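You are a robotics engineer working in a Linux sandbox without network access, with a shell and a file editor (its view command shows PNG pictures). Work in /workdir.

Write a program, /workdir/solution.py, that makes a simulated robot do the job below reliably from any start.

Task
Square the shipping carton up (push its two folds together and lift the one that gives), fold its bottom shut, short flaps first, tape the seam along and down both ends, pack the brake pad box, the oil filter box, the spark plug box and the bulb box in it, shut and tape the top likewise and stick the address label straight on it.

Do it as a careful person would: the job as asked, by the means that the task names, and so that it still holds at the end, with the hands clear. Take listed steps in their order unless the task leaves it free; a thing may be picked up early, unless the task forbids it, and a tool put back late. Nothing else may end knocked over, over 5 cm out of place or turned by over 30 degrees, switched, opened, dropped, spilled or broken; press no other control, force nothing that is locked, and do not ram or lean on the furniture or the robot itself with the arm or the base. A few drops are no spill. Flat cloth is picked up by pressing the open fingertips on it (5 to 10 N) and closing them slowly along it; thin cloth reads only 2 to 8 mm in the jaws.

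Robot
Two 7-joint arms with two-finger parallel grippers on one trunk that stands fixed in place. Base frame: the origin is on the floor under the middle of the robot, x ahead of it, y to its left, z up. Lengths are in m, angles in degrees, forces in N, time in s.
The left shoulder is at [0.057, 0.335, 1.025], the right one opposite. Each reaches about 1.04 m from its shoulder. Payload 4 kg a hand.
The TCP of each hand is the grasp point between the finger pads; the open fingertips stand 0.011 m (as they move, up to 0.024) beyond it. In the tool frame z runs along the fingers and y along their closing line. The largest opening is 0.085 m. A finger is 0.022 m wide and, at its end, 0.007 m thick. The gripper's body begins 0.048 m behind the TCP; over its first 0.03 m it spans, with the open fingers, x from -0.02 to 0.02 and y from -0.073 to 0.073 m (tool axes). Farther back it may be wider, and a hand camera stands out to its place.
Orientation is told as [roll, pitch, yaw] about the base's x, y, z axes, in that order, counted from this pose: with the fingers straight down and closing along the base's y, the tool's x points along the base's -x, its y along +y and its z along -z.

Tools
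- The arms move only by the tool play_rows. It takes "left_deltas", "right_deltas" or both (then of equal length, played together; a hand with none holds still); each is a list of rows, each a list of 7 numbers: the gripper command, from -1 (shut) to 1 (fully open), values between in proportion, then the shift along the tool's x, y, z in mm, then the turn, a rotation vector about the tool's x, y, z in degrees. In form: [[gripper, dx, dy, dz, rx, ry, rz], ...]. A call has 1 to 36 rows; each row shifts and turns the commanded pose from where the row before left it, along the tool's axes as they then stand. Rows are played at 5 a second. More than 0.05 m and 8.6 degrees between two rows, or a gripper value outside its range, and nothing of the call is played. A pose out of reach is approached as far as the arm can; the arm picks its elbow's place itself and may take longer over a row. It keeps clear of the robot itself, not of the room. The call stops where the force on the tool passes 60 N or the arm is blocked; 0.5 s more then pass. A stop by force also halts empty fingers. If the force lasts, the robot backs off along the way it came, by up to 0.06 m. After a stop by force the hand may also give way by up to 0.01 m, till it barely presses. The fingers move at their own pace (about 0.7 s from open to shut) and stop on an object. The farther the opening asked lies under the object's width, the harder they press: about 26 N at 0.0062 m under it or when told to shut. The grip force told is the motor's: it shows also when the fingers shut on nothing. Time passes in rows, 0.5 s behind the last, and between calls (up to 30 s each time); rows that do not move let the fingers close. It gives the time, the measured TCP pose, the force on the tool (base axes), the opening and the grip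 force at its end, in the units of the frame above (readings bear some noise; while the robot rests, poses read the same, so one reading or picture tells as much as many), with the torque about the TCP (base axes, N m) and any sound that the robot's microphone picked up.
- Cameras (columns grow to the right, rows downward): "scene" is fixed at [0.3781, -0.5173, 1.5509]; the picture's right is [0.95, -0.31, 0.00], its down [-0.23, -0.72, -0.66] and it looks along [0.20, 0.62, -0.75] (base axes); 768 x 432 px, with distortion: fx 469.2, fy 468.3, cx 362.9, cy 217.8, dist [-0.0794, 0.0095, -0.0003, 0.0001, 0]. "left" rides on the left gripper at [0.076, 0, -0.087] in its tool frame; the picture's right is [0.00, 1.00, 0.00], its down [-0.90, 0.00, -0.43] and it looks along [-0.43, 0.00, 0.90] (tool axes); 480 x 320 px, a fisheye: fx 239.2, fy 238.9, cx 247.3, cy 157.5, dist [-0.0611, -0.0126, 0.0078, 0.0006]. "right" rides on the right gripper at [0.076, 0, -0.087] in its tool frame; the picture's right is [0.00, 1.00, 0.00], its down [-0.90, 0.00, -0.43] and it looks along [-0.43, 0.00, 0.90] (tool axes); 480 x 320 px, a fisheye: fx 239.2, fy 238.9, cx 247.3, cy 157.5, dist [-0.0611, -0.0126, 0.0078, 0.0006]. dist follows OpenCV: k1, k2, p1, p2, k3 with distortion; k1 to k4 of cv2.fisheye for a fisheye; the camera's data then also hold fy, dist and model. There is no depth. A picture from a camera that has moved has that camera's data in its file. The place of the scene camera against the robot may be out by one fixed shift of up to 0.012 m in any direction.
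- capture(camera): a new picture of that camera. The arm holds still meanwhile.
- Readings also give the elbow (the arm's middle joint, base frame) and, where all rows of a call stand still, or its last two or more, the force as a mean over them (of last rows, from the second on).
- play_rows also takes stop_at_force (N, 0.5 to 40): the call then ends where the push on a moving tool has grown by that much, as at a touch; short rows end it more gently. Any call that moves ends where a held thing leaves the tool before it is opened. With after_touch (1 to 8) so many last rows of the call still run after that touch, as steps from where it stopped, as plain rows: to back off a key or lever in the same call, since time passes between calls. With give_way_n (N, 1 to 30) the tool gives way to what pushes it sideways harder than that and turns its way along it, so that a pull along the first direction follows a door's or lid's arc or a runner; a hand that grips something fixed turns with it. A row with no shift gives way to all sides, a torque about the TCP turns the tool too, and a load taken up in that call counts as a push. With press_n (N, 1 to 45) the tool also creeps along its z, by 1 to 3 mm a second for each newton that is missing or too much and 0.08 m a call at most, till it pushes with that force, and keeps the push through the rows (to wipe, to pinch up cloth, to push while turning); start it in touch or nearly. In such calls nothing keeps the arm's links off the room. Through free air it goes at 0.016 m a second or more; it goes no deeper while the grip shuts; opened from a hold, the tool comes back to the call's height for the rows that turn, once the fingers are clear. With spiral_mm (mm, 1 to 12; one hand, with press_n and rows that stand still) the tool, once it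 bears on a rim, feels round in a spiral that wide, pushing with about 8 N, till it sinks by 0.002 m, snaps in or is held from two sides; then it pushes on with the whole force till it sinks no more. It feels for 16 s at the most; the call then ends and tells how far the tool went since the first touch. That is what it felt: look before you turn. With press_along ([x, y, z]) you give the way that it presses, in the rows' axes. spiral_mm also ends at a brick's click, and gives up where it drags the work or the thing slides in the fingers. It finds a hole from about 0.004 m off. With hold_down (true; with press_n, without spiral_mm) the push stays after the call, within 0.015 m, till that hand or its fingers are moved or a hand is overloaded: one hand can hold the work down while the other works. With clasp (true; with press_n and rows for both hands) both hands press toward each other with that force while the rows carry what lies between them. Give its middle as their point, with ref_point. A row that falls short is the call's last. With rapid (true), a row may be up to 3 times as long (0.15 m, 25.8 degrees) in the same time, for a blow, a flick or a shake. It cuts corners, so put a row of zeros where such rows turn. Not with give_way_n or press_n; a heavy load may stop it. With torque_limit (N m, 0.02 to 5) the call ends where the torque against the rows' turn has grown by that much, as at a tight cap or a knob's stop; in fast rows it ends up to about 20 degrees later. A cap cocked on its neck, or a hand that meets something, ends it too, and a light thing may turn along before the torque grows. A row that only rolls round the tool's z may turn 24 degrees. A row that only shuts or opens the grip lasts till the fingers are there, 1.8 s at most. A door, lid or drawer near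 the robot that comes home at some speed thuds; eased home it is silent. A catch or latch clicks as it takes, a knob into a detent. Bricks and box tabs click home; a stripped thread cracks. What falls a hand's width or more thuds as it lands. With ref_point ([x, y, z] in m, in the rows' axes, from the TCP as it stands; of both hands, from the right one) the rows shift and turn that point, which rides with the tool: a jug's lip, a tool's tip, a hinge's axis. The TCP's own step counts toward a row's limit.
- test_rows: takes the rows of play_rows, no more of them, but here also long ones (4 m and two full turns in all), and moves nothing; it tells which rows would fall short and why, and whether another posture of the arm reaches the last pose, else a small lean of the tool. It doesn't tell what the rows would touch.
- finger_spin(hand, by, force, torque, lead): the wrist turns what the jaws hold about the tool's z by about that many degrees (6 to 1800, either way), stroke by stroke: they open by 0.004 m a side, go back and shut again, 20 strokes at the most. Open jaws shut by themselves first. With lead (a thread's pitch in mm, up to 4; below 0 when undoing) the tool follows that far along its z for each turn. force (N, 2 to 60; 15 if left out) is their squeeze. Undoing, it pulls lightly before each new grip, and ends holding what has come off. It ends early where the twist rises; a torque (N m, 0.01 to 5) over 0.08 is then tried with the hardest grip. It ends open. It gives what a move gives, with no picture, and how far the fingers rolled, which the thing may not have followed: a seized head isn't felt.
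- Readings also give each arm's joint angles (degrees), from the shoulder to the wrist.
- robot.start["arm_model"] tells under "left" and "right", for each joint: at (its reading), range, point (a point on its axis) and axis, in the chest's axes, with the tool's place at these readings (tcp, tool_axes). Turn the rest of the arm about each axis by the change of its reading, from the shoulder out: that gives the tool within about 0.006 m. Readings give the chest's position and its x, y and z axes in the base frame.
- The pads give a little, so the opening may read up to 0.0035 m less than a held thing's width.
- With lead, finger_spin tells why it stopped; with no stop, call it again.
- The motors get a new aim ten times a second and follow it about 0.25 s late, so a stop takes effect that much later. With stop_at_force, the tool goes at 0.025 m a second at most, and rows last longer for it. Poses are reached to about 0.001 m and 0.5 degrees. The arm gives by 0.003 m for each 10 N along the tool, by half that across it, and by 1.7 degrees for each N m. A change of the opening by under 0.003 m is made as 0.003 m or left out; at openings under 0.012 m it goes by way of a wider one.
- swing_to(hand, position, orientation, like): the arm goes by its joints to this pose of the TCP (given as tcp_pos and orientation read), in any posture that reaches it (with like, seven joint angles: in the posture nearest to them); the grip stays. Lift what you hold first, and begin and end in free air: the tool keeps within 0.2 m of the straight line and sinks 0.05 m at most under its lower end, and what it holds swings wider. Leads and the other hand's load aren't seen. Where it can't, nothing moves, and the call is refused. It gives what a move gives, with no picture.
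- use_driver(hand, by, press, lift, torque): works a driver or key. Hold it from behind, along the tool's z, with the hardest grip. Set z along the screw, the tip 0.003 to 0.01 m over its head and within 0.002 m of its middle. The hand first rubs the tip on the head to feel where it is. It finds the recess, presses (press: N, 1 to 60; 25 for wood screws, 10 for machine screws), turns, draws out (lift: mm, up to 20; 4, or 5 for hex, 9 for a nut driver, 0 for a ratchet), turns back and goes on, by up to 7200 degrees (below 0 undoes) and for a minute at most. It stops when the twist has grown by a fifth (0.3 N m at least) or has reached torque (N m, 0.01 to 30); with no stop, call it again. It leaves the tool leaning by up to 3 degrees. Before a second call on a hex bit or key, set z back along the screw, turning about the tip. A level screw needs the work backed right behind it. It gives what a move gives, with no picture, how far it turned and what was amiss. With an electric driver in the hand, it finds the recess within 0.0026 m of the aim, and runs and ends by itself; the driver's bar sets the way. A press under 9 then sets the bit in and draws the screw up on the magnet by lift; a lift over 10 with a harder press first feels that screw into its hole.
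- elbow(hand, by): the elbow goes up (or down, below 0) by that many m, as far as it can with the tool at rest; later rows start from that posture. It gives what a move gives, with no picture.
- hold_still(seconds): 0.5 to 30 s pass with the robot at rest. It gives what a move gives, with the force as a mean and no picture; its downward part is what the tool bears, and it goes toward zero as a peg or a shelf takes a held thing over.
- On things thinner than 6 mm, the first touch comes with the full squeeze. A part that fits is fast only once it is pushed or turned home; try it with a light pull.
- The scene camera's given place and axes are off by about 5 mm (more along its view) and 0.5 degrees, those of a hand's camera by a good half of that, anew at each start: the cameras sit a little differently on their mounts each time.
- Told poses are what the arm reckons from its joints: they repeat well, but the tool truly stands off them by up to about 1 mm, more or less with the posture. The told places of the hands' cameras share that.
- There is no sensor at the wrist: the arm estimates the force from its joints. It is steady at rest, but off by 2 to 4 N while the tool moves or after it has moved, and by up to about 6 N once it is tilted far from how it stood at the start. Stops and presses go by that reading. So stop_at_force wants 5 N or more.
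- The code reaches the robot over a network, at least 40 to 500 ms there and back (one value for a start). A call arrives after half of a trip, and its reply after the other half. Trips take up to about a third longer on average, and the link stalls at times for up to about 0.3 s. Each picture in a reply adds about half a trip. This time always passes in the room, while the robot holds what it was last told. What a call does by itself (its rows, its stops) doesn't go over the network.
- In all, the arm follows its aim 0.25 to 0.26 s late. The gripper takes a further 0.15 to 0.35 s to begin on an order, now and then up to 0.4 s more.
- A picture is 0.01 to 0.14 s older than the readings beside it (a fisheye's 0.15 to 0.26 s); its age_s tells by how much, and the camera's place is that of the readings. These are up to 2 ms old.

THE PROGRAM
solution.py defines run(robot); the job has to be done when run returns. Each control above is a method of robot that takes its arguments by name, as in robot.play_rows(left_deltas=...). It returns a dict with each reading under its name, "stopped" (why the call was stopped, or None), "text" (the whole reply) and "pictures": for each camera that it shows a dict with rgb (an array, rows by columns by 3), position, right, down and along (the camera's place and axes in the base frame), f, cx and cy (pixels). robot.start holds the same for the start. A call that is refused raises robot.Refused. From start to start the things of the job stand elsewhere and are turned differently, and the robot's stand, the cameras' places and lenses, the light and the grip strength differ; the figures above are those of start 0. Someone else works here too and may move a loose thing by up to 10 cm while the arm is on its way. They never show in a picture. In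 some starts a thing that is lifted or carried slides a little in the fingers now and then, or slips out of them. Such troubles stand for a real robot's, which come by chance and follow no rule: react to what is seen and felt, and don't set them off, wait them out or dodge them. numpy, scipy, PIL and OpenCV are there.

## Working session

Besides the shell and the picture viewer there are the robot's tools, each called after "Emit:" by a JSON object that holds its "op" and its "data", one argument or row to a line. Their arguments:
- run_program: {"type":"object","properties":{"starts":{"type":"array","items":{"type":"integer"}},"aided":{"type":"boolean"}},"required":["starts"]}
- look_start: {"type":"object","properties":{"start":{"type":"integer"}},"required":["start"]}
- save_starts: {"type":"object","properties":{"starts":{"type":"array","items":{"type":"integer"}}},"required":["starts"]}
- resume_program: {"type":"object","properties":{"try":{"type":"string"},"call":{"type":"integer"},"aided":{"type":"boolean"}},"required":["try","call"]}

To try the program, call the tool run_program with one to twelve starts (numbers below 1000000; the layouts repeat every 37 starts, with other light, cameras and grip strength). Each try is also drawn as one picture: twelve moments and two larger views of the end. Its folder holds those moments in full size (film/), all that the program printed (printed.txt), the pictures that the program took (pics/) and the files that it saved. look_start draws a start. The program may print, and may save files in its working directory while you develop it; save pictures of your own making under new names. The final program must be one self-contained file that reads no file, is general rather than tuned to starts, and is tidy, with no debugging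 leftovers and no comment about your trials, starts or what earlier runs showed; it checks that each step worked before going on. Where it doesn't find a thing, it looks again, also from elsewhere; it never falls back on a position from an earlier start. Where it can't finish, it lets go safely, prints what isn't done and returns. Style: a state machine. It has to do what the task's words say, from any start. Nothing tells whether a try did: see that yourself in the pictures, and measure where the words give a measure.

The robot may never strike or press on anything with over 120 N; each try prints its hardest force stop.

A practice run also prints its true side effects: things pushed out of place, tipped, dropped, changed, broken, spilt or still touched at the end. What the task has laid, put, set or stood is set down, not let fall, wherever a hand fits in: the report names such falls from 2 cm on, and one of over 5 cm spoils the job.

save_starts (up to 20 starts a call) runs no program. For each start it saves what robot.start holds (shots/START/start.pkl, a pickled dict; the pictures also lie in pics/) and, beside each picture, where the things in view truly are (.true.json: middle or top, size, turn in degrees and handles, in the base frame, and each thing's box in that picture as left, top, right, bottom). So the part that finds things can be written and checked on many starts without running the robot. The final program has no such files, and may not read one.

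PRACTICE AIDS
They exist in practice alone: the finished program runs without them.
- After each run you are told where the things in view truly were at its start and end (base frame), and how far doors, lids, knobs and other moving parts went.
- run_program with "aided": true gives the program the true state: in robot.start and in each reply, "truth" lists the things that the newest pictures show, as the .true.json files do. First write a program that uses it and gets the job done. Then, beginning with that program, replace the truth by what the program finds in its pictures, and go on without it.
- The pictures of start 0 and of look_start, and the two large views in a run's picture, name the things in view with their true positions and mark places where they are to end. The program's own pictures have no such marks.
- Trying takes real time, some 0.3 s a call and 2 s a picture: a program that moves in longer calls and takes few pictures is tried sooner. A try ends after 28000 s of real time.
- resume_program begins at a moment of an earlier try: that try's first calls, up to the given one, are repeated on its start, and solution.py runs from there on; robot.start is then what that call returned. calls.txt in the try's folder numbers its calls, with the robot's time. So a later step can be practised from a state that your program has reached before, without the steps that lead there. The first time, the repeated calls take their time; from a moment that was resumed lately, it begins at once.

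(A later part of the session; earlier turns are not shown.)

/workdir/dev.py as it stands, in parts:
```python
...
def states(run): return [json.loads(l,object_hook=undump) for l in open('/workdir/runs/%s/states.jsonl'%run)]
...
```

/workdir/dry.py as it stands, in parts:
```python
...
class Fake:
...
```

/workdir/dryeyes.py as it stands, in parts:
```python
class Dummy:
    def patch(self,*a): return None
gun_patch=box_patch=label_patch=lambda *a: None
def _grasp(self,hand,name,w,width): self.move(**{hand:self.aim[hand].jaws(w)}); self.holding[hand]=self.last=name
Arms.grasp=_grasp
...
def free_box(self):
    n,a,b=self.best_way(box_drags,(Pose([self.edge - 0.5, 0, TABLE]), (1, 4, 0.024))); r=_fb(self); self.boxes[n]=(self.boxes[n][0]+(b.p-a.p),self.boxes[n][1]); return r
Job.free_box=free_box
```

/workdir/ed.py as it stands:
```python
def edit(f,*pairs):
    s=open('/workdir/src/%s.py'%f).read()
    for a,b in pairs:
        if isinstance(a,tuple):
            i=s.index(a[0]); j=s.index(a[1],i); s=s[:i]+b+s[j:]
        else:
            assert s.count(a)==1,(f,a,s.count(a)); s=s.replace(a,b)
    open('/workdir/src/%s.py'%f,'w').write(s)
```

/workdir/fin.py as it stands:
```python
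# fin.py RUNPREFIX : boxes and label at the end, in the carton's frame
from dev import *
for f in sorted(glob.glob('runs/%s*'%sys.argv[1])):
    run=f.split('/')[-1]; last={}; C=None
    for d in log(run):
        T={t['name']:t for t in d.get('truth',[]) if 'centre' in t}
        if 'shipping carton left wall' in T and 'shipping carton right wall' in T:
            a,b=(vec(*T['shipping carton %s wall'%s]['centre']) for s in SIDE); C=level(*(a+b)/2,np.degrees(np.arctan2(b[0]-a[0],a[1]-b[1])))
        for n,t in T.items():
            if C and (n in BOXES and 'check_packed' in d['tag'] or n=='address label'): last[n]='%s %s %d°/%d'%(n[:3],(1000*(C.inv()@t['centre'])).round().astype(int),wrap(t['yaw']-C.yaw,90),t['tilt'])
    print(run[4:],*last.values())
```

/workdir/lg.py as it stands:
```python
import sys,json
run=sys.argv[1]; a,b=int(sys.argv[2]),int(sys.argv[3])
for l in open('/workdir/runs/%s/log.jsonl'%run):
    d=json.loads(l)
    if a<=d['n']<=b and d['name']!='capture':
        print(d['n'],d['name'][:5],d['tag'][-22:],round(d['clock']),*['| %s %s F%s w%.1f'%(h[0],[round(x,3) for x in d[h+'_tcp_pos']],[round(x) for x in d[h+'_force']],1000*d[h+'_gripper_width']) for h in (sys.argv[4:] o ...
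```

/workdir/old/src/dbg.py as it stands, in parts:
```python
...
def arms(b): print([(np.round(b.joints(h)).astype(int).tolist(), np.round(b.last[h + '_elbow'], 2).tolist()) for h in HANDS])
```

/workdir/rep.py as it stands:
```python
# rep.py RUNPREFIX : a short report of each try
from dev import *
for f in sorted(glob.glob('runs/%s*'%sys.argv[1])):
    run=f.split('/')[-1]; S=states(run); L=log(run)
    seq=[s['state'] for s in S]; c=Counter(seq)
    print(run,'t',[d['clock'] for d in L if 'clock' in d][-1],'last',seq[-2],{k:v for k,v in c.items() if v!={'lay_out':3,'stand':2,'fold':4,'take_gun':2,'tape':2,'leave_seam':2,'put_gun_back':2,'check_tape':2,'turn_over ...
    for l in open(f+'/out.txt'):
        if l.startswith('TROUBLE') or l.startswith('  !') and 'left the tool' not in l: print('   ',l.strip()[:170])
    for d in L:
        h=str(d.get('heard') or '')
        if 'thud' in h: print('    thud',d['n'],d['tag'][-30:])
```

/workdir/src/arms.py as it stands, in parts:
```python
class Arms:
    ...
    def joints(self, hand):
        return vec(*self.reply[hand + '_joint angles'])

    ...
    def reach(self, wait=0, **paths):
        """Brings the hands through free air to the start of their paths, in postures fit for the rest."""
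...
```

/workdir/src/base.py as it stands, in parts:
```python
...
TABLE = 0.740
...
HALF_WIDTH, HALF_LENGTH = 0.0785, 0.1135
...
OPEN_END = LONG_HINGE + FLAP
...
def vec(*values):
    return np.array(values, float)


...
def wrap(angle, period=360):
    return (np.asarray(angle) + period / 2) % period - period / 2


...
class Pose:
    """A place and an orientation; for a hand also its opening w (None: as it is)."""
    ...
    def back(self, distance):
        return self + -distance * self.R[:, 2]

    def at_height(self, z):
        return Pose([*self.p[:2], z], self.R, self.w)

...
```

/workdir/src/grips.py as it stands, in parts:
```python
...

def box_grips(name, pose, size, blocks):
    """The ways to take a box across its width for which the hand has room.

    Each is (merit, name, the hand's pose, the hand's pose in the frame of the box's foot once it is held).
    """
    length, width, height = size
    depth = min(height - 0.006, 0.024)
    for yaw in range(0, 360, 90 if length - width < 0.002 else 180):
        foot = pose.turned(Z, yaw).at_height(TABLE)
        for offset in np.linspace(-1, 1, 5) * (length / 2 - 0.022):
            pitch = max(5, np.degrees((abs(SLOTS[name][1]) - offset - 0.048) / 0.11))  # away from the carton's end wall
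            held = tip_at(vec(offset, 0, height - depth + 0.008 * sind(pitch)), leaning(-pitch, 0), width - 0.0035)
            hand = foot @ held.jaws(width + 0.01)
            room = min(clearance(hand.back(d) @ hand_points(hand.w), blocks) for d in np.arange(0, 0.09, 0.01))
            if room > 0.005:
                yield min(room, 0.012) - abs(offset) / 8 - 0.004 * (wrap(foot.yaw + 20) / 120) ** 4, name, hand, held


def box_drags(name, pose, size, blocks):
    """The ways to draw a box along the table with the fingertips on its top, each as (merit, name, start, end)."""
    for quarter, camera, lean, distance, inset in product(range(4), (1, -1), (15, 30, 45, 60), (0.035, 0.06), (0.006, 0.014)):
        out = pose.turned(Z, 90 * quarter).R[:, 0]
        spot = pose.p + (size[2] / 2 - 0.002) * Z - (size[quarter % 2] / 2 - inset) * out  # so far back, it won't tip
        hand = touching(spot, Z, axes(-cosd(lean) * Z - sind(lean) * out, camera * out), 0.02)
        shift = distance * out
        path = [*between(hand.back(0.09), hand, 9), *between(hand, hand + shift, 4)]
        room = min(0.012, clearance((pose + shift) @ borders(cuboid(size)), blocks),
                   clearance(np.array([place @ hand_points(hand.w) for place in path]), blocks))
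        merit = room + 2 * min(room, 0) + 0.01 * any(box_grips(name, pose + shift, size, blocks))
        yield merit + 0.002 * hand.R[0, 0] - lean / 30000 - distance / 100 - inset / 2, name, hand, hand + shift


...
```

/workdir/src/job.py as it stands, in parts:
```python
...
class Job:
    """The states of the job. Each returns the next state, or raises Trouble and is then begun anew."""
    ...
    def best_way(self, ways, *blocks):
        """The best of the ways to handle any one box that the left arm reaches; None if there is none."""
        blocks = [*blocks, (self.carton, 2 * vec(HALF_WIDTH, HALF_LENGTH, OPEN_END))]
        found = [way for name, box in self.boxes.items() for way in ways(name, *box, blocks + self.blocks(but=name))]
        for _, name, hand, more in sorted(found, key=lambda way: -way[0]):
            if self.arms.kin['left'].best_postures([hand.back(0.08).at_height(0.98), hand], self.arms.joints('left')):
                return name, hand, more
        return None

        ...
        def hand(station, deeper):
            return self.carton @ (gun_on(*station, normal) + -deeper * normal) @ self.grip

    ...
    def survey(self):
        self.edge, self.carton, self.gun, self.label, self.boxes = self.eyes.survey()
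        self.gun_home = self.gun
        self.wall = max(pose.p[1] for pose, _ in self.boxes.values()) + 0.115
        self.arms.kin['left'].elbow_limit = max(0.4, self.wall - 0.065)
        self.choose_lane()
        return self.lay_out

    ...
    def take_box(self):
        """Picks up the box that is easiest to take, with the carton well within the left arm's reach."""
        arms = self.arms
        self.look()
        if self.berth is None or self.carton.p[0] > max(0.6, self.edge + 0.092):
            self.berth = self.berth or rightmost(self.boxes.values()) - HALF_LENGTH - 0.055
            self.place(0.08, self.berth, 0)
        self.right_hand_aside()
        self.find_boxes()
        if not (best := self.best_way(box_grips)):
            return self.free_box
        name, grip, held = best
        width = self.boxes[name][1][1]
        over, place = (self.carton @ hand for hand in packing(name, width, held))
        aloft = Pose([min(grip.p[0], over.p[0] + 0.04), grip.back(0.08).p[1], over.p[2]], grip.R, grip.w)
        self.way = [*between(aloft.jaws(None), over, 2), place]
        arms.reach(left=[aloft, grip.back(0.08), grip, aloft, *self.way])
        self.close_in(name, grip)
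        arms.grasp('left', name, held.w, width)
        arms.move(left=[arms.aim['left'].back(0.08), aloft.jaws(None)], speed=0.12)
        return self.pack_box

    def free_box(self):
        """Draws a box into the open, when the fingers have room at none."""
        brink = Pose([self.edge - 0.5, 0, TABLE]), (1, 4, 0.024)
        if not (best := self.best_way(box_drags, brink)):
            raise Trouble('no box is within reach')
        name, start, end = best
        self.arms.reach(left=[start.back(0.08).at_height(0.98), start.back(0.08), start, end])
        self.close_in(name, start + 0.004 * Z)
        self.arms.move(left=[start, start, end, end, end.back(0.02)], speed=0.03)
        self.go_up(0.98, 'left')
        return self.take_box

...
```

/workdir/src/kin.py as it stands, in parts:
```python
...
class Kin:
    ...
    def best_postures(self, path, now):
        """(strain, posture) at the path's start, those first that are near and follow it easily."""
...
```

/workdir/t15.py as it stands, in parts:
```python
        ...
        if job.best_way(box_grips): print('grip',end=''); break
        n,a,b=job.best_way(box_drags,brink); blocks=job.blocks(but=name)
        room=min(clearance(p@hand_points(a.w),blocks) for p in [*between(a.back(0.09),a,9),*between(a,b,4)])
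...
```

Emit:
{"op": "run_program", "data": {
  "starts": [40,50,39,47,54,64],
  "aided": true
}}

```text
start 40: the program ran to its end; ended at 1031 s after 462 calls; force stops 0; side effects: none; picture: runs/068_start40/film.png
truly, at the start (base frame, m): brake pad box middle [0.515, 0.213, 0.755], turned 115.0 degrees; shipping carton inside top [0.57, 0.016, 0.818], turned -89.0 degrees; oil filter box middle [0.515, 0.36, 0.764], turned -137.0 degrees; spark plug box middle [0.626, 0.199, 0.753], turned 84.0 degrees; bulb box middle [0.602, 0.309, 0.759], turned -85.0 degrees; address label middle [0.764, 0.286, 0.815], turned -90.0 degrees; shipping carton back bottom flap middle [0.529, -0.134, 0.751], turned to 0.0 degrees (shut 90.0, open 0.0); shipping carton right bottom flap middle [0.534, -0.17, 0.744], turned to -0.0 degrees (shut 90.0, open 0.0); shipping carton front bottom flap middle [0.526, 0.015, 0.742], turned to 0.0 degrees (shut 90.0, open 0.0); shipping carton left bottom flap middle [0.529, 0.051, 0.748], turned to 0.0 degrees (shut 90.0, open 0.0); shipping carton back wall middle [0.616, -0.133, 0.751], turned to 178.0 degrees (shut 90.0, open 0.0); shipping carton right wall middle [0.616, -0.168, 0.744], turned to 2.0 degrees (shut 90.0, open 0.0); shipping carton left wall middle [0.612, 0.052, 0.748], turned to 2.0 degrees (shut 90.0, open 0.0); shipping carton back top flap middle [0.702, -0.131, 0.751], turned to 0.0 degrees (shut 90.0, open 0.0); shipping carton right top flap middle [0.699, -0.166, 0.744], turned to -0.0 degrees (shut 90.0, open 0.0); shipping carton front top flap middle [0.699, 0.019, 0.742], turned to 0.0 degrees (shut 90.0, open 0.0)
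truly, at the end (base frame, m): shipping carton middle [0.619, -0.092, 0.79], turned -90.0 degrees; address label middle [0.582, -0.094, 0.84], turned 180.0 degrees; shipping carton front top flap middle [0.581, -0.092, 0.838], turned to 90.3 degrees (shut 90.0, open 0.0); shipping carton back top flap middle [0.503, -0.092, 0.838], turned to 90.2 degrees (shut 90.0, open 0.0); shipping carton left top flap middle [0.542, -0.018, 0.834], turned to 90.0 degrees (shut 90.0, open 0.0); shipping carton right top flap middle [0.542, -0.165, 0.834], turned to 90.0 degrees (shut 90.0, open 0.0); shipping carton back wall middle [0.465, -0.091, 0.79], turned to 90.1 degrees (shut 90.0, open 0.0); shipping carton left wall middle [0.542, 0.02, 0.79], turned to 89.9 degrees (shut 90.0, open 0.0); shipping carton right wall middle [0.541, -0.204, 0.79], turned to 89.9 degrees (shut 90.0, open 0.0); red tape gun middle [0.657, -0.404, 0.769], turned -21.0 degrees; green work shorts middle [0.951, -0.116, 0.77], its own corners (two of the hem, then the upper outer ends) [[0.902, -0.107, 0.741], [0.906, -0.218, 0.741], [1.024, -0.239, 0.744], [1.048, -0.098, 0.743]], the middle of its top edge [0.974, -0.196, 0.741], 19% lying open
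truly, parts that move: shipping carton back bottom flap turns from 90 (shut) to 0 (open) degrees: 0 at the start, 0 to 90.3 on the way, 90 at the end; shipping carton right bottom flap turns from 90 (shut) to 0 (open) degrees: -0 at the start, -0 to 93.4 on the way, 89.7 at the end; shipping carton front bottom flap turns from 90 (shut) to 0 (open) degrees: 0 at the start, 0 to 90.3 on the way, 90 at the end; shipping carton left bottom flap turns from 90 (shut) to 0 (open) degrees: 0 at the start, 0 to 104.7 on the way, 89.7 at the end; shipping carton back wall turns from 90 (shut) to 0 (open) degrees: 178 at the start, 47 to 178 on the way, 90.1 at the end; shipping carton right wall turns from 90 (shut) to 0 (open) degrees: 2 at the start, 2 to 133 on the way, 89.9 at the end; shipping carton left wall turns from 90 (shut) to 0 (open) degrees: 2 at the start, 2 to 133 on the way, 89.9 at the end; shipping carton back top flap turns from 90 (shut) to 0 (open) degrees: 0 at the start, -1.2 to 90.3 on the way, 90.2 at the end
take_gun: the tape gun slipped out of the fingers

start 50: the program ran to its end; ended at 1006 s after 458 calls; force stops 0; side effects: none; picture: runs/068_start50/film.png
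truly, at the start (base frame, m): brake pad box middle [0.539, 0.234, 0.755], turned -45.0 degrees; shipping carton inside top [0.602, 0.035, 0.818], turned -94.0 degrees; oil filter box middle [0.569, 0.355, 0.764], turned -72.0 degrees; spark plug box middle [0.646, 0.238, 0.753], turned -91.0 degrees; bulb box middle [0.655, 0.356, 0.759], turned -89.0 degrees; address label middle [0.819, 0.282, 0.815], turned -73.0 degrees; shipping carton back bottom flap middle [0.548, -0.112, 0.751], turned to 0.0 degrees (shut 90.0, open 0.0); shipping carton right bottom flap middle [0.55, -0.147, 0.744], turned to -0.0 degrees (shut 90.0, open 0.0); shipping carton front bottom flap middle [0.558, 0.038, 0.742], turned to 0.0 degrees (shut 90.0, open 0.0); shipping carton back wall middle [0.634, -0.117, 0.751], turned to 178.0 degrees (shut 90.0, open 0.0); shipping carton left bottom flap middle [0.564, 0.073, 0.748], turned to 0.0 degrees (shut 90.0, open 0.0); shipping carton right wall middle [0.632, -0.153, 0.744], turned to 2.0 degrees (shut 90.0, open 0.0); shipping carton left wall middle [0.646, 0.067, 0.748], turned to 2.0 degrees (shut 90.0, open 0.0); shipping carton back top flap middle [0.72, -0.123, 0.751], turned to 0.0 degrees (shut 90.0, open 0.0); shipping carton right top flap middle [0.714, -0.158, 0.744], turned to -0.0 degrees (shut 90.0, open 0.0); shipping carton front top flap middle [0.73, 0.027, 0.742], turned to 0.0 degrees (shut 90.0, open 0.0)
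truly, at the end (base frame, m): shipping carton middle [0.67, -0.096, 0.79], turned -90.0 degrees; address label middle [0.632, -0.101, 0.84], turned -180.0 degrees; shipping carton front top flap middle [0.632, -0.096, 0.838], turned to 90.3 degrees (shut 90.0, open 0.0); shipping carton back top flap middle [0.554, -0.095, 0.838], turned to 90.2 degrees (shut 90.0, open 0.0); shipping carton right top flap middle [0.592, -0.169, 0.834], turned to 90.0 degrees (shut 90.0, open 0.0); shipping carton left top flap middle [0.593, -0.022, 0.834], turned to 90.0 degrees (shut 90.0, open 0.0); shipping carton back wall middle [0.516, -0.095, 0.79], turned to 90.1 degrees (shut 90.0, open 0.0); shipping carton right wall middle [0.592, -0.207, 0.79], turned to 89.9 degrees (shut 90.0, open 0.0); red tape gun middle [0.741, -0.439, 0.769], turned 5.0 degrees; green work shorts middle [1.001, -0.116, 0.77], its own corners (two of the hem, then the upper outer ends) [[0.952, -0.107, 0.741], [0.956, -0.218, 0.741], [1.074, -0.239, 0.744], [1.098, -0.098, 0.743]], the middle of its top edge [1.024, -0.196, 0.741], 19% lying open
truly, parts that move: shipping carton back bottom flap turns from 90 (shut) to 0 (open) degrees: 0 at the start, 0 to 90.3 on the way, 90 at the end; shipping carton right bottom flap turns from 90 (shut) to 0 (open) degrees: -0 at the start, -0 to 94.1 on the way, 89.7 at the end; shipping carton front bottom flap turns from 90 (shut) to 0 (open) degrees: 0 at the start, 0 to 90.3 on the way, 90 at the end; shipping carton back wall turns from 90 (shut) to 0 (open) degrees: 178 at the start, 46.9 to 178 on the way, 90.1 at the end; shipping carton left bottom flap turns from 90 (shut) to 0 (open) degrees: 0 at the start, 0 to 104.7 on the way, 89.7 at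 the end; shipping carton right wall turns from 90 (shut) to 0 (open) degrees: 2 at the start, 2 to 133.1 on the way, 89.9 at the end; shipping carton left wall turns from 90 (shut) to 0 (open) degrees: 2 at the start, 2 to 133.1 on the way, 89.9 at the end; shipping carton back top flap turns from 90 (shut) to 0 (open) degrees: 0 at the start, -1.5 to 90.3 on the way, 90.2 at the end
pack_box: the spark plug box slipped out of the fingers
pack_box: the spark plug box slipped out of the fingers

start 39: the program ran to its end; ended at 849 s after 412 calls; force stops 0; side effects: none; picture: runs/068_start39/film.png
truly, at the start (base frame, m): brake pad box middle [0.496, 0.225, 0.755], turned -107.0 degrees; shipping carton inside top [0.566, 0.011, 0.818], turned -91.0 degrees; oil filter box middle [0.508, 0.333, 0.764], turned -103.0 degrees; spark plug box middle [0.605, 0.235, 0.753], turned -106.0 degrees; bulb box middle [0.597, 0.342, 0.759], turned -81.0 degrees; address label middle [0.758, 0.217, 0.815], turned -120.0 degrees; shipping carton front bottom flap middle [0.522, 0.012, 0.742], turned to 0.0 degrees (shut 90.0, open 0.0); shipping carton back bottom flap middle [0.519, -0.138, 0.751], turned to 0.0 degrees (shut 90.0, open 0.0); shipping carton left bottom flap middle [0.526, 0.047, 0.748], turned to 0.0 degrees (shut 90.0, open 0.0); shipping carton right bottom flap middle [0.522, -0.173, 0.744], turned to -0.0 degrees (shut 90.0, open 0.0); shipping carton left wall middle [0.609, 0.045, 0.748], turned to 2.0 degrees (shut 90.0, open 0.0); shipping carton back wall middle [0.605, -0.14, 0.751], turned to 178.0 degrees (shut 90.0, open 0.0); shipping carton right wall middle [0.605, -0.175, 0.744], turned to 2.0 degrees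 (shut 90.0, open 0.0); shipping carton left top flap middle [0.691, 0.044, 0.748], turned to 0.0 degrees (shut 90.0, open 0.0); shipping carton front top flap middle [0.694, 0.009, 0.742], turned to 0.0 degrees (shut 90.0, open 0.0); label feeder middle [0.76, 0.215, 0.777], turned -120.0 degrees
truly, at the end (base frame, m): shipping carton middle [0.621, -0.106, 0.79], turned -91.0 degrees; address label middle [0.585, -0.106, 0.84], turned 179.0 degrees; shipping carton front top flap middle [0.583, -0.105, 0.838], turned to 90.3 degrees (shut 90.0, open 0.0); shipping carton back top flap middle [0.506, -0.104, 0.838], turned to 90.2 degrees (shut 90.0, open 0.0); shipping carton right top flap middle [0.543, -0.178, 0.834], turned to 90.0 degrees (shut 90.0, open 0.0); shipping carton left top flap middle [0.545, -0.031, 0.834], turned to 90.0 degrees (shut 90.0, open 0.0); shipping carton back wall middle [0.467, -0.104, 0.79], turned to 90.1 degrees (shut 90.0, open 0.0); shipping carton right wall middle [0.543, -0.216, 0.79], turned to 89.9 degrees (shut 90.0, open 0.0); shipping carton left wall middle [0.546, 0.007, 0.79], turned to 89.9 degrees (shut 90.0, open 0.0); red tape gun middle [0.632, -0.42, 0.769], turned 24.0 degrees; label feeder middle [0.747, 0.22, 0.777], turned -121.0 degrees; green work shorts middle [0.951, -0.116, 0.77], its own corners (two of the hem, then the upper outer ends) [[0.902, -0.107, 0.741], [0.906, -0.218, 0.741], [1.024, -0.239, 0.744], [1.048, -0.098, 0.743]], the middle of its top edge [0.974, -0.196, 0.741], 19% lying open
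truly, parts that move: shipping carton front bottom flap turns from 90 (shut) to 0 (open) degrees: 0 at the start, 0 to 90.3 on the way, 90 at the end; shipping carton back bottom flap turns from 90 (shut) to 0 (open) degrees: 0 at the start, 0 to 90.3 on the way, 90 at the end; shipping carton left bottom flap turns from 90 (shut) to 0 (open) degrees: 0 at the start, 0 to 104.4 on the way, 89.7 at the end; shipping carton right bottom flap turns from 90 (shut) to 0 (open) degrees: -0 at the start, -0 to 94.5 on the way, 89.7 at the end; shipping carton left wall turns from 90 (shut) to 0 (open) degrees: 2 at the start, 2 to 133.1 on the way, 89.9 at the end; shipping carton back wall turns from 90 (shut) to 0 (open) degrees: 178 at the start, 46.9 to 178 on the way, 90.1 at the end; shipping carton right wall turns from 90 (shut) to 0 (open) degrees: 2 at the start, 2 to 133.1 on the way, 89.9 at the end; shipping carton left top flap turns from 90 (shut) to 0 (open) degrees: 0 at the start, 0 to 105.1 on the way, 90 at the end

start 47: the program ran to its end; ended at 555 s after 284 calls; force stops 0; side effects: none; picture: runs/068_start47/film.png
truly, at the start (base frame, m): brake pad box middle [0.515, 0.215, 0.755], turned -90.0 degrees; shipping carton inside top [0.572, 0.01, 0.818], turned -90.0 degrees; oil filter box middle [0.52, 0.335, 0.764], turned -102.0 degrees; spark plug box middle [0.605, 0.215, 0.753], turned -90.0 degrees; bulb box middle [0.61, 0.335, 0.759], turned -81.0 degrees; address label middle [0.762, 0.255, 0.815], turned -90.0 degrees; shipping carton back bottom flap middle [0.528, -0.14, 0.751], turned to 0.0 degrees (shut 90.0, open 0.0); shipping carton right bottom flap middle [0.532, -0.175, 0.744], turned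 to -0.0 degrees (shut 90.0, open 0.0); shipping carton front bottom flap middle [0.528, 0.01, 0.742], turned to 0.0 degrees (shut 90.0, open 0.0); shipping carton back wall middle [0.614, -0.14, 0.751], turned to 178.0 degrees (shut 90.0, open 0.0); shipping carton left bottom flap middle [0.532, 0.045, 0.748], turned to 0.0 degrees (shut 90.0, open 0.0); shipping carton right wall middle [0.614, -0.175, 0.744], turned to 2.0 degrees (shut 90.0, open 0.0); shipping carton left wall middle [0.615, 0.045, 0.748], turned to 2.0 degrees (shut 90.0, open 0.0); label feeder middle [0.765, 0.255, 0.777], turned -90.0 degrees; shipping carton back top flap middle [0.701, -0.14, 0.751], turned to 0.0 degrees (shut 90.0, open 0.0)
truly, at the end (base frame, m): shipping carton middle [0.582, 0.002, 0.79], turned -90.0 degrees; brake pad box middle [0.515, 0.215, 0.755], turned -90.0 degrees; shipping carton inside top [0.505, 0.001, 0.748], turned -90.0 degrees; oil filter box middle [0.476, -0.015, 0.77], turned 1.0 degrees; spark plug box middle [0.56, 0.221, 0.753], turned -91.0 degrees; bulb box middle [0.536, -0.065, 0.766], turned 90.0 degrees; address label middle [0.762, 0.255, 0.815], turned -90.0 degrees; shipping carton left top flap middle [0.504, 0.113, 0.872], turned to -0.0 degrees (shut 90.0, open 0.0); shipping carton back top flap middle [0.429, 0.0, 0.876], turned to 1.0 degrees (shut 90.0, open 0.0); shipping carton front top flap middle [0.581, 0.002, 0.876], turned to 0.6 degrees (shut 90.0, open 0.0); shipping carton left wall middle [0.504, 0.113, 0.79], turned to 89.8 degrees (shut 90.0, open 0.0); shipping carton right top flap middle [0.506, -0.111, 0.872], turned to 0.0 degrees (shut 90.0, open 0.0)
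truly, parts that move: shipping carton back bottom flap turns from 90 (shut) to 0 (open) degrees: 0 at the start, 0 to 90.3 on the way, 90.2 at the end; shipping carton right bottom flap turns from 90 (shut) to 0 (open) degrees: -0 at the start, -0 to 94.7 on the way, 89.9 at the end; shipping carton front bottom flap turns from 90 (shut) to 0 (open) degrees: 0 at the start, 0 to 90.3 on the way, 90.2 at the end; shipping carton back wall turns from 90 (shut) to 0 (open) degrees: 178 at the start, 47.2 to 178 on the way, 90.2 at the end; shipping carton left bottom flap turns from 90 (shut) to 0 (open) degrees: 0 at the start, 0 to 105.1 on the way, 89.9 at the end; shipping carton right wall turns from 90 (shut) to 0 (open) degrees: 2 at the start, 2 to 132.8 on the way, 89.8 at the end; shipping carton left wall turns from 90 (shut) to 0 (open) degrees: 2 at the start, 2 to 132.8 on the way, 89.8 at the end; shipping carton back top flap turns from 90 (shut) to 0 (open) degrees: 0 at the start, 0 to 2.2 on the way, 1 at the end
take_box: the spark plug box slipped out of the fingers
free_box: the work is out of the left arm's reach
free_box: the work is out of the left arm's reach
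free_box: the work is out of the left arm's reach
free_box: the work is out of the left arm's reach
free_box: the work is out of the left arm's reach
free_box: the work is out of the left arm's reach
free_box: the work is out of the left arm's reach
Not done: the job from the step "free box" on.

start 54: the program ran to its end; ended at 927 s after 409 calls; force stops 0; side effects: none; picture: runs/068_start54/film.png
truly, at the start (base frame, m): brake pad box middle [0.486, 0.294, 0.755], turned -82.0 degrees; shipping carton inside top [0.544, 0.125, 0.818], turned -89.0 degrees; oil filter box middle [0.538, 0.4, 0.764], turned -90.0 degrees; spark plug box middle [0.618, 0.328, 0.753], turned -128.0 degrees; bulb box middle [0.618, 0.432, 0.759], turned -69.0 degrees; address label middle [0.765, 0.344, 0.815], turned -69.0 degrees; shipping carton back bottom flap middle [0.504, -0.026, 0.751], turned to 0.0 degrees (shut 90.0, open 0.0); shipping carton right bottom flap middle [0.508, -0.061, 0.744], turned to -0.0 degrees (shut 90.0, open 0.0); shipping carton front bottom flap middle [0.5, 0.124, 0.742], turned to 0.0 degrees (shut 90.0, open 0.0); shipping carton left bottom flap middle [0.503, 0.159, 0.748], turned to 0.0 degrees (shut 90.0, open 0.0); shipping carton back wall middle [0.59, -0.024, 0.751], turned to 178.0 degrees (shut 90.0, open 0.0); shipping carton right wall middle [0.591, -0.06, 0.744], turned to 2.0 degrees (shut 90.0, open 0.0); shipping carton left wall middle [0.586, 0.161, 0.748], turned to 2.0 degrees (shut 90.0, open 0.0); shipping carton back top flap middle [0.676, -0.022, 0.751], turned to 0.0 degrees (shut 90.0, open 0.0); shipping carton right top flap middle [0.673, -0.058, 0.744], turned to -0.0 degrees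 (shut 90.0, open 0.0); shipping carton front top flap middle [0.673, 0.127, 0.742], turned to 0.0 degrees (shut 90.0, open 0.0)
truly, at the end (base frame, m): shipping carton middle [0.616, 0.027, 0.79], turned -91.0 degrees; address label middle [0.579, 0.024, 0.84], turned 179.0 degrees; shipping carton front top flap middle [0.578, 0.028, 0.838], turned to 90.3 degrees (shut 90.0, open 0.0); shipping carton back top flap middle [0.5, 0.028, 0.838], turned to 90.2 degrees (shut 90.0, open 0.0); shipping carton right top flap middle [0.538, -0.046, 0.834], turned to 90.0 degrees (shut 90.0, open 0.0); shipping carton left top flap middle [0.54, 0.102, 0.834], turned to 90.0 degrees (shut 90.0, open 0.0); shipping carton back wall middle [0.462, 0.029, 0.79], turned to 90.3 degrees (shut 90.0, open 0.0); shipping carton right wall middle [0.537, -0.084, 0.79], turned to 89.7 degrees (shut 90.0, open 0.0); shipping carton left wall middle [0.54, 0.14, 0.79], turned to 89.7 degrees (shut 90.0, open 0.0); red tape gun middle [0.715, -0.258, 0.769], turned 13.0 degrees; label feeder middle [0.755, 0.341, 0.777], turned -69.0 degrees
truly, parts that move: shipping carton back bottom flap turns from 90 (shut) to 0 (open) degrees: 0 at the start, 0 to 90.3 on the way, 90 at the end; shipping carton right bottom flap turns from 90 (shut) to 0 (open) degrees: -0 at the start, -0 to 93.1 on the way, 89.7 at the end; shipping carton front bottom flap turns from 90 (shut) to 0 (open) degrees: 0 at the start, 0 to 90.3 on the way, 90 at the end; shipping carton left bottom flap turns from 90 (shut) to 0 (open) degrees: 0 at the start, 0 to 105.2 on the way, 89.7 at the end; shipping carton back wall turns from 90 (shut) to 0 (open) degrees: 178 at the start, 46.7 to 178 on the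 way, 90.3 at the end; shipping carton right wall turns from 90 (shut) to 0 (open) degrees: 2 at the start, 2 to 133.3 on the way, 89.7 at the end; shipping carton left wall turns from 90 (shut) to 0 (open) degrees: 2 at the start, 2 to 133.3 on the way, 89.7 at the end; shipping carton back top flap turns from 90 (shut) to 0 (open) degrees: 0 at the start, -1 to 90.3 on the way, 90.2 at the end

start 64: the program ran to its end; ended at 858 s after 426 calls; force stops 0; side effects: none; picture: runs/068_start64/film.png
truly, at the start (base frame, m): brake pad box middle [0.503, 0.173, 0.755], turned -166.0 degrees; shipping carton inside top [0.572, 0.01, 0.818], turned -90.0 degrees; oil filter box middle [0.507, 0.302, 0.764], turned -110.0 degrees; spark plug box middle [0.626, 0.233, 0.753], turned -80.0 degrees; bulb box middle [0.611, 0.362, 0.759], turned -93.0 degrees; address label middle [0.753, 0.24, 0.815], turned -104.0 degrees; shipping carton back bottom flap middle [0.528, -0.14, 0.751], turned to 0.0 degrees (shut 90.0, open 0.0); shipping carton front bottom flap middle [0.528, 0.01, 0.742], turned to 0.0 degrees (shut 90.0, open 0.0); shipping carton right bottom flap middle [0.532, -0.175, 0.744], turned to -0.0 degrees (shut 90.0, open 0.0); shipping carton left bottom flap middle [0.532, 0.045, 0.748], turned to 0.0 degrees (shut 90.0, open 0.0); shipping carton back wall middle [0.614, -0.14, 0.751], turned to 178.0 degrees (shut 90.0, open 0.0); shipping carton right wall middle [0.614, -0.175, 0.744], turned to 2.0 degrees (shut 90.0, open 0.0); shipping carton left wall middle [0.615, 0.045, 0.748], turned to 2.0 degrees (shut 90.0, open 0.0); shipping carton back top flap middle [0.701, -0.14, 0.751], turned to 0.0 degrees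 (shut 90.0, open 0.0); shipping carton right top flap middle [0.697, -0.175, 0.744], turned to -0.0 degrees (shut 90.0, open 0.0); shipping carton front top flap middle [0.701, 0.01, 0.742], turned to 0.0 degrees (shut 90.0, open 0.0)
truly, at the end (base frame, m): shipping carton middle [0.624, -0.128, 0.79], turned -91.0 degrees; address label middle [0.588, -0.132, 0.84], turned 179.0 degrees; shipping carton front top flap middle [0.586, -0.127, 0.838], turned to 90.3 degrees (shut 90.0, open 0.0); shipping carton back top flap middle [0.508, -0.126, 0.838], turned to 90.2 degrees (shut 90.0, open 0.0); shipping carton right top flap middle [0.545, -0.2, 0.834], turned to 90.0 degrees (shut 90.0, open 0.0); shipping carton left top flap middle [0.548, -0.053, 0.834], turned to 90.0 degrees (shut 90.0, open 0.0); shipping carton back wall middle [0.47, -0.125, 0.79], turned to 90.1 degrees (shut 90.0, open 0.0); shipping carton right wall middle [0.544, -0.238, 0.79], turned to 89.9 degrees (shut 90.0, open 0.0); red tape gun middle [0.651, -0.446, 0.769], turned -11.0 degrees; green work shorts middle [0.951, -0.116, 0.77], its own corners (two of the hem, then the upper outer ends) [[0.902, -0.107, 0.741], [0.906, -0.218, 0.741], [1.024, -0.239, 0.744], [1.048, -0.098, 0.743]], the middle of its top edge [0.974, -0.196, 0.741], 19% lying open
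truly, parts that move: shipping carton back bottom flap turns from 90 (shut) to 0 (open) degrees: 0 at the start, 0 to 90.3 on the way, 90 at the end; shipping carton front bottom flap turns from 90 (shut) to 0 (open) degrees: 0 at the start, 0 to 90.3 on the way, 90 at the end; shipping carton right bottom flap turns from 90 (shut) to 0 (open) degrees: -0 at the start, -0 to 94.4 on the way, 89.7 at the end; shipping carton left bottom flap turns from 90 (shut) to 0 (open) degrees: 0 at the start, 0 to 104.5 on the way, 89.7 at the end; shipping carton back wall turns from 90 (shut) to 0 (open) degrees: 178 at the start, 46.9 to 178 on the way, 90.1 at the end; shipping carton right wall turns from 90 (shut) to 0 (open) degrees: 2 at the start, 2 to 133.1 on the way, 89.9 at the end; shipping carton left wall turns from 90 (shut) to 0 (open) degrees: 2 at the start, 2 to 133.1 on the way, 89.9 at the end; shipping carton back top flap turns from 90 (shut) to 0 (open) degrees: 0 at the start, -1.3 to 90.3 on the way, 90.2 at the end
```

```bash
cd /workdir; python3 rep.py 068; python3 fin.py 068; grep -n "TROUBLE" runs/068_start47/out.txt | head -4; grep -n "see\|TROUBLE\|^#" runs/068_start47/out.txt | tail -42 | head -28
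```

```text
068_start39 t 848.9 last check_label {}
068_start40 t 1030.9 last check_label {'fold': 5, 'take_gun': 3, 'put_gun_back': 4, 'check_tape': 3}
    TROUBLE 335 the tape gun slipped out of the fingers [('take_gun', 1429), ('move', 326), ('play', 345)]
068_start47 t 554.7 last free_box {'fold': 2, 'take_gun': 1, 'tape': 1, 'leave_seam': 1, 'put_gun_back': 1, 'check_tape': 1, 'pack_box': 2, 'check_packed': 2, 'free_box': 7}
    TROUBLE 258 the spark plug box slipped out of the fingers [('take_box', 1521), ('move', 326), ('play', 345)]
    TROUBLE 270 the work is out of the left arm's reach [('free_box', 1530), ('reach', 376), ('ease', 388)]
    TROUBLE 272 the work is out of the left arm's reach [('free_box', 1530), ('reach', 376), ('ease', 388)]
    TROUBLE 274 the work is out of the left arm's reach [('free_box', 1530), ('reach', 376), ('ease', 388)]
    TROUBLE 276 the work is out of the left arm's reach [('free_box', 1530), ('reach', 376), ('ease', 388)]
    TROUBLE 278 the work is out of the left arm's reach [('free_box', 1530), ('reach', 376), ('ease', 388)]
    TROUBLE 280 the work is out of the left arm's reach [('free_box', 1530), ('reach', 376), ('ease', 388)]
    TROUBLE 282 the work is out of the left arm's reach [('free_box', 1530), ('reach', 376), ('ease', 388)]
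    thud 258 :1638/state:1718/take_box:1521
068_start50 t 1005.7 last check_label {'take_box': 6, 'pack_box': 8, 'check_packed': 6}
    TROUBLE 277 the spark plug box slipped out of the fingers [('pack_box', 1542), ('move', 326), ('play', 345)]
    TROUBLE 297 the spark plug box slipped out of the fingers [('pack_box', 1542), ('move', 326), ('play', 345)]
    thud 277 :1638/state:1718/pack_box:1542
    thud 297 :1638/state:1718/pack_box:1542
068_start54 t 926.0 last check_label {'lay_out': 2}
068_start64 t 857.9 last check_label {'take_box': 5}
start39 add [41 -1 50] 0°/0 bra [ 28  56 -28] 0°/0 oil [-33 -15 -20] 1°/4 spa [-40  60 -30] 0°/0 bul [ 32 -65 -24] 0°/0
start40 add [41 -2 50] 0°/0 bra [ 26  56 -28] 0°/0 oil [-31 -15 -20] 1°/4 spa [-40  61 -30] 0°/0 bul [ 31 -65 -24] 0°/0
start47 add [259 253  25] 0°/0 bra [ 11 214 -35] 0°/0 oil [-29 -16 -20] 0°/4 spa [101 214 -37] 0°/0 bul [ 31 -66 -24] 0°/0
start50 add [39 -6 50] 0°/0 bra [ 27  56 -28] 0°/0 oil [-29 -16 -20] 1°/5 spa [-40  58 -30] 0°/0 bul [ 32 -68 -24] 0°/0
start54 add [41 -3 50] 0°/0 bra [ 29  55 -28] 0°/0 oil [-29 -16 -20] 1°/4 spa [-41  59 -30] 0°/0 bul [ 32 -64 -24] 0°/0
start64 add [42 -5 50] 0°/0 bra [ 26  55 -28] 0°/0 oil [-30 -19 -20] 1°/5 spa [-40  58 -30] 0°/0 bul [ 31 -68 -24] 1°/0
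79:TROUBLE 258 the spark plug box slipped out of the fingers [('take_box', 1521), ('move', 326), ('play', 345)]
86:TROUBLE 270 the work is out of the left arm's reach [('free_box', 1530), ('reach', 376), ('ease', 388)]
88:TROUBLE 272 the work is out of the left arm's reach [('free_box', 1530), ('reach', 376), ('ease', 388)]
90:TROUBLE 274 the work is out of the left arm's reach [('free_box', 1530), ('reach', 376), ('ease', 388)]
54:# take_box call 181 t 350.9
55:   see 184 carton [0.5316, -0.0817, 0.79, -0.9038] [1.19 2.85 1.92 2.81] 0.93 | true [0.5305, -0.081, 0.79] -0.3 Ktf=1 ftf=0.6 lbf=89.9 lw=89.8 rbf=89.9
56:   see 187 carton [0.5314, -0.0818, 0.79, -0.9197] [1.35 2.93 1.84 3.62] 0.93 | true [0.5305, -0.081, 0.79] -0.3 Ktf=1 ftf=0.6 lbf=89.9 lw=89.8 rbf=89.9
57:   see 197 carton [0.5045, 0.0002, 0.79, -0.2176] [1.87 3.28 1.21 1.67] 0.96 | true [0.5045, 0.001, 0.79] 0.3 Ktf=1 ftf=0.6 lbf=89.9 lw=89.8 rbf=89.9
58:   see 200 brake pad box [0.5165, 0.2152, 0.755, 90.1496] [0.09 0.05 0.03] 0.98 | true ([0.515, 0.215, 0.755], -90.0, 0, '')
59:   see 202 oil filter box [0.5216, 0.3362, 0.764, -12.1931] [0.05 0.05 0.05] 0.98 | true ([0.52, 0.335, 0.764], -102.0, 0, '')
60:   see 204 spark plug box [0.6058, 0.2149, 0.753, 89.8728] [0.08 0.03 0.03] 0.95 | true ([0.605, 0.215, 0.753], -90.0, 0, '')
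61:   see 206 bulb box [0.6113, 0.336, 0.759, 99.2198] [0.07 0.04 0.04] 0.95 | true ([0.61, 0.335, 0.759], -81.0, 0, '')
63:# pack_box call 212 t 400.1
64:# check_packed call 217 t 417.5
65:# take_box call 220 t 421.1
66:   see 223 carton [0.5046, 0.0002, 0.79, -0.2905] [1.95 3.26 1.26 2.63] 0.98 | true [0.5045, 0.001, 0.79] 0.3 Ktf=1 ftf=0.6 lbf=89.9 lw=89.8 rbf=89.9
67:   see 226 brake pad box [0.5165, 0.2153, 0.755, 90.5494] [0.09 0.05 0.03] 0.99 | true ([0.515, 0.215, 0.755], -90.0, 0, '')
68:   see 228 spark plug box [0.606, 0.2151, 0.753, 89.8255] [0.08 0.03 0.03] 0.95 | true ([0.605, 0.215, 0.753], -90.0, 0, '')
69:   see 230 bulb box [0.611, 0.3357, 0.759, -80.2091] [0.07 0.04 0.04] 0.92 | true ([0.61, 0.335, 0.759], -81.0, 0, '')
71:# pack_box call 236 t 443.4
72:# check_packed call 241 t 463.8
73:# take_box call 244 t 467.3
74:   see 247 carton [0.5045, 0.0004, 0.79, -0.2165] [1.83 1.97 1.27 1.41] 0.96 | true [0.5045, 0.001, 0.79] 0.3 Ktf=1 ftf=0.6 lbf=89.9 lw=89.8 rbf=89.9
75:   see 250 brake pad box [0.5165, 0.2144, 0.755, 89.9556] [0.09 0.05 0.03] 0.99 | true ([0.515, 0.215, 0.755], -90.0, 0, '')
76:   see 252 spark plug box [0.6055, 0.2153, 0.753, 89.5621] [0.08 0.03 0.03] 0.94 | true ([0.605, 0.215, 0.753], -90.0, 0, '')
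79:TROUBLE 258 the spark plug box slipped out of the fingers [('take_box', 1521), ('move', 326), ('play', 345)]
80:# take_box call 260 t 490.3
81:   see 263 carton [0.5041, 0.0002, 0.79, -0.3071] [2.02 3.25 0.98 2.36] 0.95 | true [0.5045, 0.001, 0.79] 0.3 Ktf=1 ftf=0.6 lbf=89.9 lw=89.8 rbf=89.9
82:   see 266 brake pad box [0.5163, 0.2148, 0.755, 89.9379] [0.09 0.05 0.03] 0.98 | true ([0.515, 0.215, 0.755], -90.0, 0, '')
83:   see 268 spark plug box [0.5603, 0.2214, 0.753, 89.9945] [0.08 0.03 0.03] 0.86 | true ([0.56, 0.221, 0.753], -91.0, 0, '')
84:   see 270 spark plug box [0.5609, 0.2216, 0.753, 89.0964] [0.08 0.03 0.03] 0.98 | true ([0.56, 0.221, 0.753], -91.0, 0, '')
85:# free_box call 270 t 501.9
```

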